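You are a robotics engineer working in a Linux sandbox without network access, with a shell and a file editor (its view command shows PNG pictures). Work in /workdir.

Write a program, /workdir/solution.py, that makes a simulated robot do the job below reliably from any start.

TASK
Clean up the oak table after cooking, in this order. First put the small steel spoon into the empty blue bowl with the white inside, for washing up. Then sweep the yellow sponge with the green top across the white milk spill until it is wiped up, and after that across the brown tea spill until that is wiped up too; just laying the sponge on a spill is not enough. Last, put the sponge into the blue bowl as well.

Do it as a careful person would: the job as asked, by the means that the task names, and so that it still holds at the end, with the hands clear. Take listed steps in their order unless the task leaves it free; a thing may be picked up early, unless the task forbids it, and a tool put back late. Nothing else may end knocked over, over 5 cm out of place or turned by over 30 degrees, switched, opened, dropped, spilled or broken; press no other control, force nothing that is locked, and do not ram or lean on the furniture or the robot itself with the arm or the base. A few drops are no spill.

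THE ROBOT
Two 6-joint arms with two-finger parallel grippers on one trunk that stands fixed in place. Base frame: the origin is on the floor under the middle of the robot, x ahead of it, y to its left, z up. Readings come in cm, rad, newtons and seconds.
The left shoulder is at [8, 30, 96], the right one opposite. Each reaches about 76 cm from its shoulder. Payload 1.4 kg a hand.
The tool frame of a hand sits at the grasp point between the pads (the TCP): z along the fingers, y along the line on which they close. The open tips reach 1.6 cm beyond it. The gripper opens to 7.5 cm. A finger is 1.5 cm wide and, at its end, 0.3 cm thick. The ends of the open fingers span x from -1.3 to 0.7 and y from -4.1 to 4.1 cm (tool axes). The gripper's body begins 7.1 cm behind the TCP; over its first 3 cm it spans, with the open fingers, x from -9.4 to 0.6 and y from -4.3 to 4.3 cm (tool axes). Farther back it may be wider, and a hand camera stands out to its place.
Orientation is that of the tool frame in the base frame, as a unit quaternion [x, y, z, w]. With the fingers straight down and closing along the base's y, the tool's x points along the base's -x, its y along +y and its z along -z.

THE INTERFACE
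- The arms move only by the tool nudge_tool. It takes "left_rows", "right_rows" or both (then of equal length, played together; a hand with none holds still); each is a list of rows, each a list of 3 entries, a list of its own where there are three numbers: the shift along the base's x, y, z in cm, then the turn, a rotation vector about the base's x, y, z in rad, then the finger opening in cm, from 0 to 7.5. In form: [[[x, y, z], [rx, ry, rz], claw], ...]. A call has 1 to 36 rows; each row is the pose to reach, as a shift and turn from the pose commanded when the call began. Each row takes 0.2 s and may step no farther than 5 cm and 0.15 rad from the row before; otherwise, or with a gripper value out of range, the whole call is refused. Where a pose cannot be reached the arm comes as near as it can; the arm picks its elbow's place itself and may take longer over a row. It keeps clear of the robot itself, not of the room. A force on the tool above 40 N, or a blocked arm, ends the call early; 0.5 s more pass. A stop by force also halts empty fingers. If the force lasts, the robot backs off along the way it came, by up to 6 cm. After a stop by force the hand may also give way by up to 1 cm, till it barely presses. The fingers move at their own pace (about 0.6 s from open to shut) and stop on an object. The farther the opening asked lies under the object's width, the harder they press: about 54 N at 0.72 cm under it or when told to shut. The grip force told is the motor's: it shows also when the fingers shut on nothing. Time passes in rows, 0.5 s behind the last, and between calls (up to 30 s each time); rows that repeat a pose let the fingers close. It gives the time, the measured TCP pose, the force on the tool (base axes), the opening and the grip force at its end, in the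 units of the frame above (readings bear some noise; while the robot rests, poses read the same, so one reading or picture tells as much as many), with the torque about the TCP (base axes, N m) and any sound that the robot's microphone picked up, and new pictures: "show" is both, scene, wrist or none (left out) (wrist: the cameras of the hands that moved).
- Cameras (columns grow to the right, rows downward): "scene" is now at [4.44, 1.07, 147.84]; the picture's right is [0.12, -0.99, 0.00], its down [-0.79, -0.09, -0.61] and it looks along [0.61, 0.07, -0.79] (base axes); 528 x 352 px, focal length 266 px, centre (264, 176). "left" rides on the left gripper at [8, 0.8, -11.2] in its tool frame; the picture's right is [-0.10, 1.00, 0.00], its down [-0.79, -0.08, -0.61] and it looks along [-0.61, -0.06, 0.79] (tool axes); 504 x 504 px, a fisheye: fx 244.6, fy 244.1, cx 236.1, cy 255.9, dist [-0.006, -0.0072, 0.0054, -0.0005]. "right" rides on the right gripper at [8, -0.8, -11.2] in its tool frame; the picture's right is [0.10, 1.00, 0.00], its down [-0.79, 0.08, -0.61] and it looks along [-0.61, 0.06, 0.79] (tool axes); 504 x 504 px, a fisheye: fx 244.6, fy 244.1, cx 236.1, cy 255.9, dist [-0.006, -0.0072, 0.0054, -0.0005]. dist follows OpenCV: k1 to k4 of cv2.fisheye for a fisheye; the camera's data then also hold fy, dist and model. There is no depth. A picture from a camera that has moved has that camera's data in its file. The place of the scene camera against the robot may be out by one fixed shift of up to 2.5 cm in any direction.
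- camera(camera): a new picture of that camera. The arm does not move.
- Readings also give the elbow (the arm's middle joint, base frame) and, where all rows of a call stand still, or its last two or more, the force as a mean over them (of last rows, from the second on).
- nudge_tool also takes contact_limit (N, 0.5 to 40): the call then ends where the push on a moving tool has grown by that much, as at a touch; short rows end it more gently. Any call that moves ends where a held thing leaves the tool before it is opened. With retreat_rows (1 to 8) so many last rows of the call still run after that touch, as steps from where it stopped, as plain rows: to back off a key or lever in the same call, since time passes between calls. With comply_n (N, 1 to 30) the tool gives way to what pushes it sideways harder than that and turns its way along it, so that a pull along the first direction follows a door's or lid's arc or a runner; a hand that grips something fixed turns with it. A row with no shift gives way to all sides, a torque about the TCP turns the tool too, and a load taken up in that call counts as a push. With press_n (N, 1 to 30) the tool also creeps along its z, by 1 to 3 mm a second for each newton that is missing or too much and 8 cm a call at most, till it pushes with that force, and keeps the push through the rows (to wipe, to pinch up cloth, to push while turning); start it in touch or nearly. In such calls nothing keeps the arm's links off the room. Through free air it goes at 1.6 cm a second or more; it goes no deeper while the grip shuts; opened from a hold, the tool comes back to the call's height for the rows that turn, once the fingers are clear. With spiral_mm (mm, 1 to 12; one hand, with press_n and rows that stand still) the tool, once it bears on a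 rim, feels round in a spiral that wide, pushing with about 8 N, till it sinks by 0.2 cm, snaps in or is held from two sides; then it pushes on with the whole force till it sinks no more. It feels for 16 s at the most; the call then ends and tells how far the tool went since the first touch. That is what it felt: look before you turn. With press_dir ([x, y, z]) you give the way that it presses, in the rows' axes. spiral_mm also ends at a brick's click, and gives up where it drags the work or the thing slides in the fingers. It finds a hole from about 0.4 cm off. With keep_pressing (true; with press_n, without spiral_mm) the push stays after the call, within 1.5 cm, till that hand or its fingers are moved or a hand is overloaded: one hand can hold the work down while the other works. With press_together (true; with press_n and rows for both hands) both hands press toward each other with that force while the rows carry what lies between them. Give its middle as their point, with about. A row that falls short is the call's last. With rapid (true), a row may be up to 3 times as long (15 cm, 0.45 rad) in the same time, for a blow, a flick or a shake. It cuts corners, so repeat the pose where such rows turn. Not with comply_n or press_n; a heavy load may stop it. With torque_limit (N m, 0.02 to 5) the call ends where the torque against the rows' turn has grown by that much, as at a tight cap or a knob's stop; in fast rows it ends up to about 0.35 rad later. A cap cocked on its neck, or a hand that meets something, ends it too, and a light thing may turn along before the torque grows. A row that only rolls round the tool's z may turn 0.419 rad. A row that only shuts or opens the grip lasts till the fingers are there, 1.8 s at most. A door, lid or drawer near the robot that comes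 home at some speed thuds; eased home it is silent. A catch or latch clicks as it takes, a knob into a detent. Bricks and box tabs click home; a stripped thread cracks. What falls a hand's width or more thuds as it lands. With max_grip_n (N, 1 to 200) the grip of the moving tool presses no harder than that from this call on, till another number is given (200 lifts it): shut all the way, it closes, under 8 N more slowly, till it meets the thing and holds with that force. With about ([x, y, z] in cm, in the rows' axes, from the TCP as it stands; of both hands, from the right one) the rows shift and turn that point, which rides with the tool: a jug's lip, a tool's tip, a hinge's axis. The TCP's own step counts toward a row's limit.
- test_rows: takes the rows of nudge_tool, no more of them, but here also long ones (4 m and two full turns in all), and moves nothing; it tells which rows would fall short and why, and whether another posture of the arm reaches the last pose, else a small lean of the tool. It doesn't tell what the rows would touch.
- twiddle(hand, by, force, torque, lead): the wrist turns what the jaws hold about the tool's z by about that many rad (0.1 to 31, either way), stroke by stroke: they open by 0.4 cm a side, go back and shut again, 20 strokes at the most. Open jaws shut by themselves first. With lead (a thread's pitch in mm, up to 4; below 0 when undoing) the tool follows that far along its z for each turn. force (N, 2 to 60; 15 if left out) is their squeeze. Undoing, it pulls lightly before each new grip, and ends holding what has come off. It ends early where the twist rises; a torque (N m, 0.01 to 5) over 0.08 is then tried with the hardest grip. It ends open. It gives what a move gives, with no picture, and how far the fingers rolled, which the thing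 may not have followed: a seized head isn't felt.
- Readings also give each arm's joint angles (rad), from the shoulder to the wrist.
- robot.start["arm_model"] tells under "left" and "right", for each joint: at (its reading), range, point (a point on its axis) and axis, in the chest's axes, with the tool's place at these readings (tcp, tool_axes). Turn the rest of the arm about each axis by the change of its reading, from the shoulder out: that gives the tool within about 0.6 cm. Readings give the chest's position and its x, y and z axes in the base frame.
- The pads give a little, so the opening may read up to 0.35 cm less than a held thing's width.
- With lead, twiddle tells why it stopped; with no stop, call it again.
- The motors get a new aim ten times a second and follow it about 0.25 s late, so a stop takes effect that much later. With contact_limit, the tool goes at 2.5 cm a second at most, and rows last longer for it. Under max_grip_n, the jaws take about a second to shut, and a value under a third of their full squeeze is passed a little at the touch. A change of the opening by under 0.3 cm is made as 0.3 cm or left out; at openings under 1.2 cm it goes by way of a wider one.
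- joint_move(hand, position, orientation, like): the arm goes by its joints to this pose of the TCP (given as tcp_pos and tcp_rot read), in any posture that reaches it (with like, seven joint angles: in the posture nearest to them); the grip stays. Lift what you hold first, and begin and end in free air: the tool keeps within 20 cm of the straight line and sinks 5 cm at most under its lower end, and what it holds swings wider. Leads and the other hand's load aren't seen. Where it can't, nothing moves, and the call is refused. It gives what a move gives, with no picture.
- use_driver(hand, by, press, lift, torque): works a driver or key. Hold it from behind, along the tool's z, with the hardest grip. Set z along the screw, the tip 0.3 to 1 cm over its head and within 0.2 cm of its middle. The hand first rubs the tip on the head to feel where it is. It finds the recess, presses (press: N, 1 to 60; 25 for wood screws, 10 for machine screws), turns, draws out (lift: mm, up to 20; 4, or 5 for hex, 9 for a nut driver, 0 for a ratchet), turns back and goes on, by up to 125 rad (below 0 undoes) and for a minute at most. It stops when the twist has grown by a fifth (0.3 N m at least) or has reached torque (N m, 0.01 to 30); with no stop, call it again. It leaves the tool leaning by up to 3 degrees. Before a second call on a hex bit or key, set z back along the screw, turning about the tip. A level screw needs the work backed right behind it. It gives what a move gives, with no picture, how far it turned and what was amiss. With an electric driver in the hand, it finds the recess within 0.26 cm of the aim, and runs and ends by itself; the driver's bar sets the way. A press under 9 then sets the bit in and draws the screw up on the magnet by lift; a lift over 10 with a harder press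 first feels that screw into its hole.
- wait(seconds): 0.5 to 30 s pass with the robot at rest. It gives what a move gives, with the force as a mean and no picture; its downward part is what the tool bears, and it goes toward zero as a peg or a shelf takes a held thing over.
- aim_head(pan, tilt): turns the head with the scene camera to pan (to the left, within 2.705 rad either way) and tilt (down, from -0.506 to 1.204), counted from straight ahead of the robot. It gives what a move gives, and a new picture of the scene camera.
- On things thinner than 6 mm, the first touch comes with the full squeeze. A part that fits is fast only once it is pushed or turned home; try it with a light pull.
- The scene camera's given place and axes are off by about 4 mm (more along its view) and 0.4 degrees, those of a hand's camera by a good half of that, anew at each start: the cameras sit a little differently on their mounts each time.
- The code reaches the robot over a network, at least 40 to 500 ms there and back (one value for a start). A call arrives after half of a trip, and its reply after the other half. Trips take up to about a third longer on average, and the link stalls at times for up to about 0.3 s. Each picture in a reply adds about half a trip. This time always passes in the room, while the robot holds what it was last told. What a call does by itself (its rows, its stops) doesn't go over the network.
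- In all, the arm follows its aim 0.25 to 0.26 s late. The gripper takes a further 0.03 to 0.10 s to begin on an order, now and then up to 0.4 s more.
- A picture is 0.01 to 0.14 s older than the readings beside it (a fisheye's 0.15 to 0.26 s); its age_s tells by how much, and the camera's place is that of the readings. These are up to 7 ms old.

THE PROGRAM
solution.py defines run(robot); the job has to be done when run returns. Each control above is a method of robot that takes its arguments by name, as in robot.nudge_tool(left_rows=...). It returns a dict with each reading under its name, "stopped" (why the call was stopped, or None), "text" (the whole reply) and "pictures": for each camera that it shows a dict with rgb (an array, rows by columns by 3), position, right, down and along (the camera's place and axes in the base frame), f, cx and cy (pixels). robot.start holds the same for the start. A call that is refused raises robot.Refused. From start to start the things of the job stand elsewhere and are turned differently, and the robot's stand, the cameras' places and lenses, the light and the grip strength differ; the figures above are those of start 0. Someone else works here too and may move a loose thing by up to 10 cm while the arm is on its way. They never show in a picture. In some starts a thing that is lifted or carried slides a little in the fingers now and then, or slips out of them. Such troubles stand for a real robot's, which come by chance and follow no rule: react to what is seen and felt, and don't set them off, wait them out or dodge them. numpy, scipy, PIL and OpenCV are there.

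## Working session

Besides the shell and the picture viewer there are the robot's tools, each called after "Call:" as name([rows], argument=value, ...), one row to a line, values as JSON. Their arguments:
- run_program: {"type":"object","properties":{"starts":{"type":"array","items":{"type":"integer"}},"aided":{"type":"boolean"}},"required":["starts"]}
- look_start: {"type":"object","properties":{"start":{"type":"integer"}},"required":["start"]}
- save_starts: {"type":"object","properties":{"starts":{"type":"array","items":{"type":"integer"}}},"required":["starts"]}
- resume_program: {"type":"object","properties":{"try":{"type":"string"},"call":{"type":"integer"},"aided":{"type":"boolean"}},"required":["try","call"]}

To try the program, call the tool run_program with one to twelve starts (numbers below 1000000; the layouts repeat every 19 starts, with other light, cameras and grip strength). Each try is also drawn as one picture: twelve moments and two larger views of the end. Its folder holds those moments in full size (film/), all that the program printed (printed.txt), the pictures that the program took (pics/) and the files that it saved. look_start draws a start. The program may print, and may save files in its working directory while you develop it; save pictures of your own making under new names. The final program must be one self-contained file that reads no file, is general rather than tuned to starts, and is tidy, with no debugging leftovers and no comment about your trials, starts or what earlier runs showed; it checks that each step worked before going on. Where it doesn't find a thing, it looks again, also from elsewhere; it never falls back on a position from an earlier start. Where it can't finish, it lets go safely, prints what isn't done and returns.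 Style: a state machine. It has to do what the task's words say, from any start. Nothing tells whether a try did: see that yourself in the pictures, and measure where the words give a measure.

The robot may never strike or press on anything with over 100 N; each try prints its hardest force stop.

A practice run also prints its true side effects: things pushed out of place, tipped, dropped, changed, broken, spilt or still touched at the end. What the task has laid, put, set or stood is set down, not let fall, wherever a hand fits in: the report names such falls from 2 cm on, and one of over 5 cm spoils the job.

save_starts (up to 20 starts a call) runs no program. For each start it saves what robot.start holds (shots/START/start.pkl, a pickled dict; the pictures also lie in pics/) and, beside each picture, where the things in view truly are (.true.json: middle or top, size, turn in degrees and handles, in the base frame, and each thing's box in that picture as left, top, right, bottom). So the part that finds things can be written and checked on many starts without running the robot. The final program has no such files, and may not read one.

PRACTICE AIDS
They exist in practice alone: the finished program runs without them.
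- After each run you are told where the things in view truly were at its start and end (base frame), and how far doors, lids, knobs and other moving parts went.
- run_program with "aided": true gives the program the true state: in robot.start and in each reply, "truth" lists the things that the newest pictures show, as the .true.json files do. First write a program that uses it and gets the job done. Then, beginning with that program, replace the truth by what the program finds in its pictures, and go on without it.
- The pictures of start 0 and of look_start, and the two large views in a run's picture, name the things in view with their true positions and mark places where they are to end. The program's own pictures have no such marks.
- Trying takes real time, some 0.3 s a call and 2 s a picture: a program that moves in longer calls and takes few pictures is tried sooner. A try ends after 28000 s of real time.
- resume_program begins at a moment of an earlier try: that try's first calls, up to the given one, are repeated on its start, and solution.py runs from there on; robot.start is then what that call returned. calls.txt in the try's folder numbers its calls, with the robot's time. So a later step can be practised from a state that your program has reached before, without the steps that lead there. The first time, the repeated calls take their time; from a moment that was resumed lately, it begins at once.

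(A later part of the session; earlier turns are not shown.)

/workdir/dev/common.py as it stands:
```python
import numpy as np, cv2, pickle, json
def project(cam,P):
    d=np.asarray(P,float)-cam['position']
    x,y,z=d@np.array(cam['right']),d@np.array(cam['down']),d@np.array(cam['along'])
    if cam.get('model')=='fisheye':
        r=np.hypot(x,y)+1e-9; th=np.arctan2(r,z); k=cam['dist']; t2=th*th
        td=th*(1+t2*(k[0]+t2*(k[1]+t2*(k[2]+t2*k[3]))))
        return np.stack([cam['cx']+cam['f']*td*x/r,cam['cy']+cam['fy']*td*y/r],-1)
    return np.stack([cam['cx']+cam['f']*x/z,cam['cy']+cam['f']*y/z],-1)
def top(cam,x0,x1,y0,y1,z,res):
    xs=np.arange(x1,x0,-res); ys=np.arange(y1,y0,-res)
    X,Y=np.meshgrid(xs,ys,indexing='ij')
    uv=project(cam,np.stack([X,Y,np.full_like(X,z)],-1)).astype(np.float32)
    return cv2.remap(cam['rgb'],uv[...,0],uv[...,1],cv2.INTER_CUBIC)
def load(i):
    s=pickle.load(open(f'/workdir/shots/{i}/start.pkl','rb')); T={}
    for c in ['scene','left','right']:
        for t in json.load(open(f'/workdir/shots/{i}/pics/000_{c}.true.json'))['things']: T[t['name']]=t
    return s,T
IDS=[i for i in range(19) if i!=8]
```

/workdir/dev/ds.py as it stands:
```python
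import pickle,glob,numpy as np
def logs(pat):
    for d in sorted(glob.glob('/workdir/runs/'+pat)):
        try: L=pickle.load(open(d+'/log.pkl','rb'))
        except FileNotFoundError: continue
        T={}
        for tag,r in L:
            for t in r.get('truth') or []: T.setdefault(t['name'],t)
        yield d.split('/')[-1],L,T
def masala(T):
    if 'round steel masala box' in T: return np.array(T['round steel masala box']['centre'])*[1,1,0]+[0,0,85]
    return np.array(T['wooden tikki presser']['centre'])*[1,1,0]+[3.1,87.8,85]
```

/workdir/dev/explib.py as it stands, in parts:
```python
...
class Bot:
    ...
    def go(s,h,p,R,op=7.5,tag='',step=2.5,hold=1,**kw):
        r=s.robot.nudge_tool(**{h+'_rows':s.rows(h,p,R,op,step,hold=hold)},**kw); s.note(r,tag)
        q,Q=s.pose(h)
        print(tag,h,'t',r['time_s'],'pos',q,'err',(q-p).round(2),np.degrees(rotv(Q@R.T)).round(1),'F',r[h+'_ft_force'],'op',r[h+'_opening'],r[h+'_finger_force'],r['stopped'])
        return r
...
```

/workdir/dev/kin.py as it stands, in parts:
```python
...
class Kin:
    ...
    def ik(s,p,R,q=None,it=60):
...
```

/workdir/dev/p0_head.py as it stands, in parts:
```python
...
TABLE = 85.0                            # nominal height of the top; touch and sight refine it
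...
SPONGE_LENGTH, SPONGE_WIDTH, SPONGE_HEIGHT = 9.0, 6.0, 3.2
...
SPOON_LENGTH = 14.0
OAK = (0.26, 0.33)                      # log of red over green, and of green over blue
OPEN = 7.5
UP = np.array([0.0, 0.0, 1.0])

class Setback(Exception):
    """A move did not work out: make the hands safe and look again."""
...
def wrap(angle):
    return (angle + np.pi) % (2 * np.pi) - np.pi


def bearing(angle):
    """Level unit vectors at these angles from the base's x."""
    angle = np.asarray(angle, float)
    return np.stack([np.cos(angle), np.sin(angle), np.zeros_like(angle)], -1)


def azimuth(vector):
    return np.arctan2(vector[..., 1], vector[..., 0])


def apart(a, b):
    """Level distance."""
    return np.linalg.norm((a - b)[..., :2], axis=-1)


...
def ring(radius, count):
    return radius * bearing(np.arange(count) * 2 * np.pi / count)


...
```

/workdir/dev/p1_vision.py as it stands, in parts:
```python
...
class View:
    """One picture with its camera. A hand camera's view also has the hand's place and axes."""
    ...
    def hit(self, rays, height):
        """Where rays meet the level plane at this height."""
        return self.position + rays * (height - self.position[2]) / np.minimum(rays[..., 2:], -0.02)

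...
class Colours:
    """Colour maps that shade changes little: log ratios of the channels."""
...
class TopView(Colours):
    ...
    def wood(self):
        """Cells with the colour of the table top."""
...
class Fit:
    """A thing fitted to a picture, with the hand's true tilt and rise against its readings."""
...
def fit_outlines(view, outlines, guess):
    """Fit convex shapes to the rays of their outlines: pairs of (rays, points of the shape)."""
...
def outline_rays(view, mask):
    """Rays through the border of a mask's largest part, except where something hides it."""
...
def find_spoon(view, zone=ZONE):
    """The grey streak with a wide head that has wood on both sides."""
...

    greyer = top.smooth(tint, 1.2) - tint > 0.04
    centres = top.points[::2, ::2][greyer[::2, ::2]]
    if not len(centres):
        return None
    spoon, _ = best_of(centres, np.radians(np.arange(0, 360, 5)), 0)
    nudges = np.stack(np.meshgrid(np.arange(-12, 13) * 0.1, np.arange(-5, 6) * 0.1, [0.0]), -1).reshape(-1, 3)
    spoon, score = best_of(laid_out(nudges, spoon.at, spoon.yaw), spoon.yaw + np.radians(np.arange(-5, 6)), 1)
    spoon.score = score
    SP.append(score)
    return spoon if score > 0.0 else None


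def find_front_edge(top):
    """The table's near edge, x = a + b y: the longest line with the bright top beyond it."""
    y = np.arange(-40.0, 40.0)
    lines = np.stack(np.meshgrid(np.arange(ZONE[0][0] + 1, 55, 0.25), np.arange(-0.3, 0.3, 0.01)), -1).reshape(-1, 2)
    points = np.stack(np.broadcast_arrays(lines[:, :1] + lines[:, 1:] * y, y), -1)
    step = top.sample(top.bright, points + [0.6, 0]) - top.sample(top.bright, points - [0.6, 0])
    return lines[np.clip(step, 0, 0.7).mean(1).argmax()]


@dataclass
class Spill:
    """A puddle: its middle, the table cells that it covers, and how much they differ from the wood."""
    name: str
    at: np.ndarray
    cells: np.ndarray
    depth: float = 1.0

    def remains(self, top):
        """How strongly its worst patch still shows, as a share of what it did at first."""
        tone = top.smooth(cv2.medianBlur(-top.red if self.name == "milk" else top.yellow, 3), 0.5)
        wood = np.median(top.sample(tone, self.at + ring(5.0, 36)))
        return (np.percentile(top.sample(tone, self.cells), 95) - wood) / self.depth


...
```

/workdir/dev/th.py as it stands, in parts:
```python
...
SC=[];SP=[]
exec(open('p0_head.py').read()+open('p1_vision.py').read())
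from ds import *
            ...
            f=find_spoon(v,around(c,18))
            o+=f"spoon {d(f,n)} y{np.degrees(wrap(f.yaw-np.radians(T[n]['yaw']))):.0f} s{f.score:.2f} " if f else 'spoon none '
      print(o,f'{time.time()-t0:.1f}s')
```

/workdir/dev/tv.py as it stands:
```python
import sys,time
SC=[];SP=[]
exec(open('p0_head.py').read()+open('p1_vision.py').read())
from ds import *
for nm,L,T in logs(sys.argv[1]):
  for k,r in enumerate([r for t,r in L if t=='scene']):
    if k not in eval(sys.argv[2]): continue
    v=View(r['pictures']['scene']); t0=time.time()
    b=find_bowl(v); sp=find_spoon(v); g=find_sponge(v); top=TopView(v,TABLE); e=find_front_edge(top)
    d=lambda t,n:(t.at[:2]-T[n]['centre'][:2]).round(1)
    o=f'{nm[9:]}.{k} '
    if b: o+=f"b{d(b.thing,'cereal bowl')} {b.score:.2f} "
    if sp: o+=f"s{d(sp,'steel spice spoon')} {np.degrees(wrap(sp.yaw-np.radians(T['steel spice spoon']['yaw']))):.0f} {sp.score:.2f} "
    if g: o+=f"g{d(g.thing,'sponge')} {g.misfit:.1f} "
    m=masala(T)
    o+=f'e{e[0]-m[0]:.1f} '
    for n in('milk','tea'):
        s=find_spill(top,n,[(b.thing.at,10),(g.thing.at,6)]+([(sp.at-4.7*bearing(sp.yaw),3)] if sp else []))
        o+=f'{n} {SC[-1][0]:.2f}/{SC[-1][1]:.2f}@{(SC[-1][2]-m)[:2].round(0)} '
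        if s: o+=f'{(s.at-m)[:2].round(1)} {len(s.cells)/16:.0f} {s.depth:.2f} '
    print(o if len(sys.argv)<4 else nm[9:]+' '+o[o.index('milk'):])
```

View /tmp/a.png

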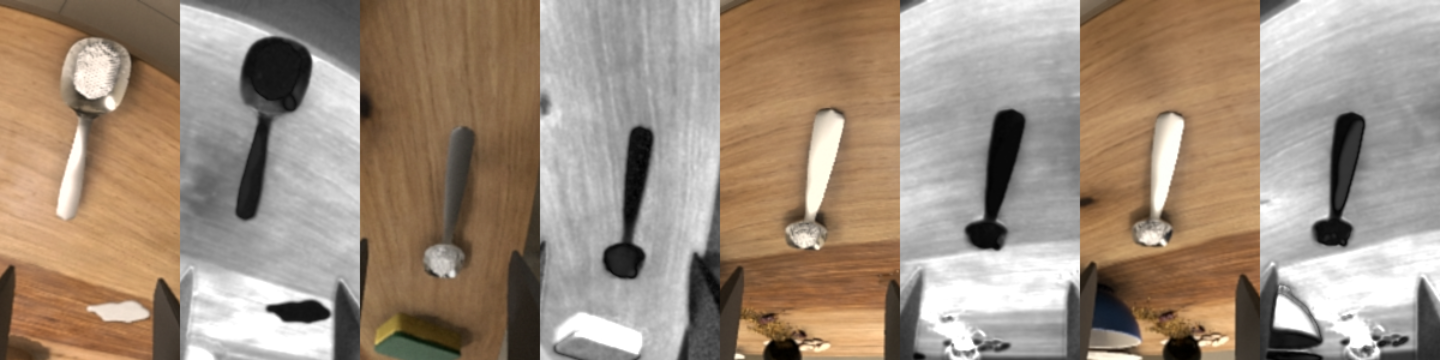

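```bash
cd /workdir/dev; python3 - <<'E'
s=open('p1_vision.py').read()
old=s[s.index("    spoon.score = score"):s.index("def find_front_edge")]
new='''    SP.append(score)
    if score < 0.45:
        return None
    rough = Fit(spoon, np.zeros(3), 0.0, 0.0)
    return rough if view.tcp is None else outline_spoon(view, spoon) or rough


def outline_spoon(view, spoon):
    """Refine a close view of the spoon by its outline, if that stands free on the wood."""
    offsets = view.hit(view.rays, TABLE + 0.7) - spoon.at
    along, across = offsets @ bearing(spoon.yaw), np.abs(offsets @ bearing(spoon.yaw + np.pi / 2))
    near = view.clear & (np.abs(along) < 11.5) & (across < 3)
    tint = Colours(cv2.GaussianBlur(view.rgb, (0, 0), 0.8)).tint
    grey = near & (tint < 0.6 * np.median(tint[near]))
    count, labels = cv2.connectedComponents(grey.astype(np.uint8))
    on_axis = np.bincount(labels[grey & (np.abs(along) < 6) & (across < 0.5)], minlength=count)
    steel = on_axis[labels] > 15
    if not steel.any() or (cv2.dilate(steel.astype(np.uint8), None) > near).any():
        return None
    hull = cv2.fillConvexPoly(np.zeros(steel.shape, np.uint8), cv2.convexHull(cv2.findNonZero(steel.astype(np.uint8))), 1)
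    shape = np.vstack([ring(1.0, 24) * [2.1, 1.6, 0] + [-4.9, 0, 1.1], ring(1.0, 12) * [1.4, 1.0, 0] + [-4.9, 0, 0.3],
                       ring(0.6, 12) + [6.4, 0, 0.6]])
    fit = fit_outlines(view, [(outline_rays(view, hull), shape)], spoon)
    return fit if fit.misfit < 2.0 and np.linalg.norm(fit.tilt) < 0.15 else None


'''
open('p1_vision.py','w').write(s.replace(old,new))
s=open('th.py').read().replace('''f"spoon {d(f,n)} y{np.degrees(wrap(f.yaw-np.radians(T[n]['yaw']))):.0f} s{f.score:.2f} "''','''f"spoon {d(f.thing,n)} y{np.degrees(wrap(f.thing.yaw-np.radians(T[n]['yaw']))):.0f} t{np.degrees(f.tilt[:2]).round(1)} r{f.rise:.1f} m{f.misfit:.1f} s{SP[-1]:.2f} "''')
open('th.py','w').write(s)
s=open('tv.py').read().replace("sp=find_spoon(v);","sp=find_spoon(v); sp=sp and sp.thing;").replace("{sp.score:.2f}","{SP[-1]:.2f}")
open('tv.py','w').write(s)
E
python3 th.py '00[25]_*' | grep ' spoon [\[n]'
```

```text
002_start0 6 spoon right z13.7 l17 spoon [-1.6 -2.2] y-6 t[ 1.6 -1.5] r0.6 m0.5 s0.71  0.7s
002_start0 7 spoon right z9.2 l22 spoon [ 0.1 -0.8] y-5 t[ 0.2 -2.6] r-0.6 m0.6 s0.73  0.6s
002_start0 8 spoon right z3.6 l19 spoon [ 0.5 -0.7] y-5 t[-1. -5.] r-0.1 m0.8 s0.79  0.5s
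002_start4 6 spoon right z14.3 l20 spoon [0.4 0.2] y-0 t[-0.3 -1. ] r-1.3 m1.0 s0.88  0.7s
002_start4 7 spoon right z8.2 l20 spoon [ 0.3 -0. ] y0 t[ 2.1 -2.3] r-1.6 m0.8 s0.89  0.5s
002_start4 8 spoon right z4.2 l20 spoon [ 0.1 -0.3] y-0 t[ 0.2 -2.1] r-1.1 m0.4 s0.88  0.3s
005_start12 6 spoon right z8.6 l35 spoon [-0.6  0.1] y-3 t[-4.8 -3.5] r-1.7 m0.8 s0.89  0.3s
005_start12 9 touch right z1.7 l35 spoon [-0.8  0.3] y-2 t[-1.1 -0.9] r-0.5 m1.4 s0.83  0.3s
005_start5 6 spoon right z8.3 l35 spoon [-0.4 -0.8] y-3 t[-3.9 -3.8] r-0.9 m0.7 s0.85  0.3s
005_start5 9 touch right z1.3 l35 spoon [-1.  -0.3] y-2 t[0. 0.] r0.0 m0.0 s0.86  0.3s
```

```bash
cd /workdir/dev; df -h /workdir | tail -1; cat > p2_arm.py <<'E'


# ---------------------------------------------------------------- arms

def hand_poses(at, heading, lean):
    at, heading, lean = np.broadcast_arrays(at, np.asarray(heading)[..., None], np.asarray(lean)[..., None])
    return np.concatenate([at, heading[..., :1], lean[..., :1]], -1)


def raised(poses, height):
    return poses + np.multiply.outer(height, [0, 0, 1, 0, 0])


def tool_axes(poses):
    """The tool's axes, as columns."""
    ahead, across = bearing(poses[..., 3]), bearing(poses[..., 3] + np.pi / 2)
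    cos, sin = np.cos(poses[..., 4:]), np.sin(poses[..., 4:])
    return np.stack([-cos * ahead - sin * UP, across, sin * ahead - cos * UP], -1)


def hand_balls(opening):
    """Balls (x, y, z, radius) in the tool frame that stand for the fingers, the gripper and its camera."""
    half = np.array([[0, opening / 2, 1, 0.6], [-0.7, opening / 2, -3, 1.2], [-1, 3, -8, 1.5], [-8, 3, -8.5, 1.5]])
    return np.vstack([half, half * [1, -1, 1, 1], [[4, 0, -11, 2], [8, 0, -11.2, 2.8]]])


def gaps_to(obstacle, poses, balls):
    """How far each ball is beside and above an obstacle: an upright cylinder (middle, radius, height)."""
    middle, radius, height = obstacle
    centres = poses[..., None, :3] + balls[:, :3] @ np.swapaxes(tool_axes(poses), -1, -2)
    return apart(centres, middle) - radius - balls[:, 3], centres[..., 2] - TABLE - height - balls[:, 3]


class Link:
    """The robot, with its latest readings."""

    def __init__(self, robot):
        self.robot, self.readings = robot, dict(robot.start)

    def call(self, control, **arguments):
        try:
            reply = getattr(self.robot, control)(**arguments)
        except self.robot.Refused as refusal:
            raise Setback(f"{control} was refused: {refusal}") from refusal
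        self.readings.update(reply)
        return reply


class Arm:
    """One arm: what it can reach, and its moves. All moves aim from the measured pose, since the joints are soft."""

    UPPER, FORE, WRIST, TCP = 26.4, 25.2, 7.37, np.array([4.3, 0, 16.7])

    def __init__(self, link, side):
        self.link, self.side = link, side
        sign = 1 if side == "left" else -1
        self.base = np.array([6.0, 30.0 * sign, 96.0])
        self.rest = np.array([28.0, 45.0 * sign, TABLE + 18, 0.5 * sign, 0.3])
        self.opening = OPEN
        self.hold = None

    def reading(self, name):
        return np.array(self.link.readings[f"{self.side}_{name}"], float)

    @property
    def axes(self):
        return Rotation.from_quat(self.reading("tcp_rot")).as_matrix()

    @property
    def pose(self):
        heading = azimuth(self.axes[:, 1]) - np.pi / 2
        fingers = self.axes[:, 2]
        return hand_poses(self.reading("tcp_pos"), heading, np.arctan2(fingers @ bearing(heading), -fingers[2]))

    def slack(self, poses):
        """How far poses are from the arm's limits: below 0 out of reach, from 1 on comfortable."""
        axes = tool_axes(poses)
        wrist = poses[..., :3] - axes @ self.TCP - self.base
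        out = bearing(azimuth(wrist))
        drop = np.arctan2(axes[..., 2, 2], (axes[..., 2] * out).sum(-1))
        far, high = apart(wrist, 0) - 2 - self.WRIST * np.cos(drop), wrist[..., 2] - self.WRIST * np.sin(drop)
        span = np.hypot(far, high)
        bend = np.arccos(np.clip((span ** 2 - self.UPPER ** 2 - self.FORE ** 2) / (2 * self.UPPER * self.FORE), -1, 1))
        fore = np.arctan2(high, far) - np.arctan2(self.UPPER * np.sin(bend), self.FORE + self.UPPER * np.cos(bend))
        hinge = np.cos(drop)[..., None] * UP - np.sin(drop)[..., None] * out
        roll = np.arctan2((hinge * axes[..., 1]).sum(-1), -(hinge * axes[..., 0]).sum(-1))
        return np.min([(self.UPPER + self.FORE - 0.5 - span) / 4, (span - 15) / 4,
                       (1.5 - np.abs(fore - drop - 0.24)) / 0.3, (2.0 - np.abs(roll)) / 0.3], axis=0)

    def ease(self, poses, obstacles, balls):
        """The slack, or the room to the obstacles where that is tighter; 1 at most."""
        ease = np.minimum(self.slack(poses), 1)
        for obstacle in obstacles:
            ease = np.minimum(ease, np.maximum(*gaps_to(obstacle, poses, balls)).min(-1) / 2.5)
        return ease

    def within_reach(self, poses):
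        """The poses, drawn toward the shoulder as far as is needed."""
        inward = hand_poses(bearing(azimuth(self.base - poses[..., :3])), 0.0, 0.0)
        drawn = poses + np.multiply.outer(np.arange(0, 20, 0.25), inward)
        first = (self.slack(drawn) >= 0).argmax(0)
        return poses + 0.25 * first[..., None] * inward

    def route(self, goal, obstacles, height):
        """Poses up, round the shoulder at this height or as much higher as the obstacles ask, and down."""
        def polar(pose):
            offset = pose[:3] - self.base
            return np.array([apart(offset, 0), azimuth(offset), wrap(pose[3] - azimuth(offset)), pose[4]])

        start = self.pose
        radius, angle, turn, lean = np.linspace(polar(start), polar(goal), 80).T
        level = self.base * [1, 1, 0] + radius[:, None] * bearing(angle) + height * UP
        path = hand_poses(level, angle + turn, lean)
        balls = hand_balls(self.opening) if self.hold is None else self.hold.balls()
        for _ in range(2):
            path = self.within_reach(path)
            lift = np.zeros(len(path))
            for obstacle in obstacles:
                beside, above = gaps_to(obstacle, path, balls)
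                lift = np.maximum(lift, np.where(beside < 2.5, 2.0 - above, 0).max(-1))
            path = raised(path, (lift - 1.5 * apart(path[:, None], path)).max(1))
        path[:, 2] = np.maximum(path[:, 2], np.maximum(start[2] - apart(path, start), goal[2] - apart(path, goal)))
        path = np.vstack([start, path, goal])
        path[:, 3] = np.unwrap(path[:, 3])
        return self.within_reach(np.vstack([np.linspace(*path[:2], 10), path[2:-2], np.linspace(*path[-2:], 10)]))

    def play(self, rows, **options):
        """Run rows, and make sure that nothing stopped them and that what was held still is."""
        reply = self.link.call("nudge_tool", **{f"{self.side}_rows": rows}, **options)
        if self.hold is not None and not self.hold.is_firm():
            name, self.hold = self.hold.name, None
            raise Setback(f"the {name} slipped out of the {self.side} hand")
        if reply["stopped"]:
            raise Setback(f"the {self.side} hand was stopped: {reply['stopped']}")

    def follow(self, path, step, rest=1):
        """Go along poses at this many cm a row."""
        path = np.vstack([self.pose, path])
        path[:, 3] = np.unwrap(path[:, 3])
        steps = np.diff(path, axis=0)
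        rows = np.maximum(np.linalg.norm(steps[:, :3], axis=1) / step, np.linalg.norm(steps[:, 3:], axis=1) / 0.1)
        rows = np.concatenate([[0], np.cumsum(rows + 1e-6)])
        marks = np.r_[np.linspace(0, rows[-1], int(rows[-1]) + 2)[1:], [rows[-1]] * rest]
        poses = np.stack([np.interp(marks, rows, column) for column in path.T], -1)
        for part in np.array_split(poses, 1 + len(poses) // 34):
            shifts = part[:, :3] - self.reading("tcp_pos")
            turns = Rotation.from_matrix(tool_axes(part) @ self.axes.T).as_rotvec()
            lead = [[(shifts[0] / 2).tolist(), (turns[0] / 2).tolist(), self.opening]]
            lead *= bool(np.linalg.norm(shifts[0]) > 4.5 or np.linalg.norm(turns[0]) > 0.14)
            self.play(lead + [[shift.tolist(), turn.tolist(), self.opening] for shift, turn in zip(shifts, turns)])

    def travel(self, goal, obstacles=()):
        """Go to a pose: low and slowly with a load, above all that stands on the table without."""
        if self.hold is None:
            self.follow(self.route(goal, obstacles, TABLE + CRUISE), 3.5)
        else:
            self.follow(self.route(goal, obstacles, TABLE + self.hold.height + CARRY), 2.5)
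        self.settle(goal, 1.2)

    def settle(self, goal, tolerance, weights=(1, 1, 1), tries=3):
        """Aim again until the error, weighted along the heading, across it and upward, is small."""
        goal = self.within_reach(goal)
        for _ in range(tries):
            error = Rotation.from_rotvec(-goal[3] * UP).apply(self.pose[:3] - goal[:3])
            if np.linalg.norm(error * weights) < tolerance:
                return
            self.follow(goal, 2.0)

    def descend(self, goal, tolerance):
        """Go down in short steps, keeping to the line above the goal, above all across the heading."""
        height = self.pose[2] - goal[2]
        for above in np.linspace(height, 0, 2 + int(max(height, 0) / 2))[1:]:
            self.follow(self.within_reach(raised(goal, above)), 1.0, rest=0)
            self.settle(raised(goal, above), tolerance, (0.4, 1, 0.3), tries=2)

    def lift(self, height):
        self.settle(raised(self.pose, height), min(1.0, height / 3), (0, 0, 1), tries=4)

    def stay(self, rows):
        return [[[0, 0, 0], [0, 0, 0], self.opening]] * rows

    def touch_down(self, force):
        self.play(self.stay(8), press_n=force, press_dir=[0, 0, -1])

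    def set_fingers(self, opening):
        self.opening = opening
        self.link.call("nudge_tool", **{f"{self.side}_rows": self.stay(5)})

    def look(self):
        picture = self.link.call("camera", camera=self.side)["pictures"][self.side]
        return View(picture, self.reading("tcp_pos"), self.axes)


@dataclass
class Hold:
    """A way to hold the spoon or the sponge: from above and behind, across its width."""
    name: str
    arm: Arm
    turn: float         # from the thing's yaw to the hand's heading
    lean: float
    on_side: bool = False

    @property
    def ahead(self):
        """How far the thing's middle lies ahead of the TCP."""
        return -2.3 * np.cos(self.turn) if self.name == "spoon" else 3.2 * self.lean ** 2

    @property
    def height(self):
        """How far its underside lies below the TCP."""
        return TIPS if self.name == "spoon" else TIPS + 0.6

    @property
    def spread(self):
        """The opening that takes it in and lets it go."""
        return 4.5 if self.name == "spoon" else OPEN

    @property
    def squeeze(self):
        """The opening that is asked for to hold it."""
        return 0.0 if self.name == "spoon" else 2.0 if self.on_side else 4.2

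    def is_firm(self):
        return self.arm.reading("opening") > 0.3 and self.arm.reading("finger_force") > 1.5

    def poses(self, at, yaw, dip=0.0):
        """Hand poses that have the middle of its underside at these places, its yaw end dipped by this angle."""
        heading, dip = np.asarray(yaw + self.turn), dip * np.cos(self.turn)
        forward, up = bearing(heading), UP
        forward, up = np.cos(dip) * forward - np.sin(dip) * up, np.sin(dip) * forward + np.cos(dip) * up
        return hand_poses(at - self.ahead * forward + self.height * up, heading, self.lean - dip)

    def balls(self):
        """The hand's balls, with those of the held thing."""
        half = SPOON_LENGTH / 2 - 1 if self.name == "spoon" else SPONGE_LENGTH / 2 - 1
        sides = (0.0,) if self.name == "spoon" else (-2.0, 2.0)
        points = np.array([[x, y, 1.0] for x in np.linspace(-half, half, 5) for y in sides])
        pose = self.poses(np.zeros(3), 0.0)
        load = (points - pose[:3]) @ tool_axes(pose)
        return np.vstack([hand_balls(self.squeeze + 1), np.c_[load, np.full(len(load), 1.2)]])
E
python3 - <<'E'
s=open('/workdir/dev/p0_head.py').read()
s=s.replace("OPEN = 7.5\n","""OPEN = 7.5                              # widest opening of the fingers
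TIPS = 1.6                              # height of the TCP when the finger tips touch the table
CRUISE, CARRY = 15.0, 2.5               # heights over the table: of an empty hand, of what is carried
""")
open('/workdir/dev/p0_head.py','w').write(s)
E
cat > t10.py <<'E'
SC=[];SP=[]
exec(open('p0_head.py').read()+open('p1_vision.py').read()+open('p2_arm.py').read())
from common import load; from kin import Kin
s,T=load(0)
class R: start=s
rng=np.random.default_rng(0)
for side in('left','right'):
    a=Arm(Link(R),side); k=Kin(s,side); print(a.pose.round(2),a.slack(a.rest)); res={}
    for _ in range(300):
        p=np.array([rng.uniform(25,70),rng.uniform(-40,40),rng.uniform(86,103),0,rng.uniform(-.1,.8)]); p[3]=azimuth(p[:3]-a.base)+rng.uniform(-2.3,2.3)
        ok=any(k.ik(p[:3],tool_axes(p),q) is not None for q in(None,np.r_[azimuth(p[:3]-a.base)*k.ax[0,2],k.at[1:]])); sl=a.slack(p)
        key=(bool(ok),bool(sl>0)); res[key]=res.get(key,0)+1
        if ok!=(sl>0) and abs(sl)>0.22: print(p.round(2),ok,sl)
    print(res)
E
python3 t10.py
```

```text
/dev/vda        252G  1.7G   80G   3% /
[3.990e+01 3.018e+01 8.861e+01 0.000e+00 1.000e-02] 0.8871539878607138
{(False, False): 212, (True, True): 82, (True, False): 6}
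[ 3.030e+01 -3.005e+01  8.844e+01 -0.000e+00 -1.000e-02] 0.8871539878607138
{(False, False): 196, (True, False): 2, (True, True): 102}
```

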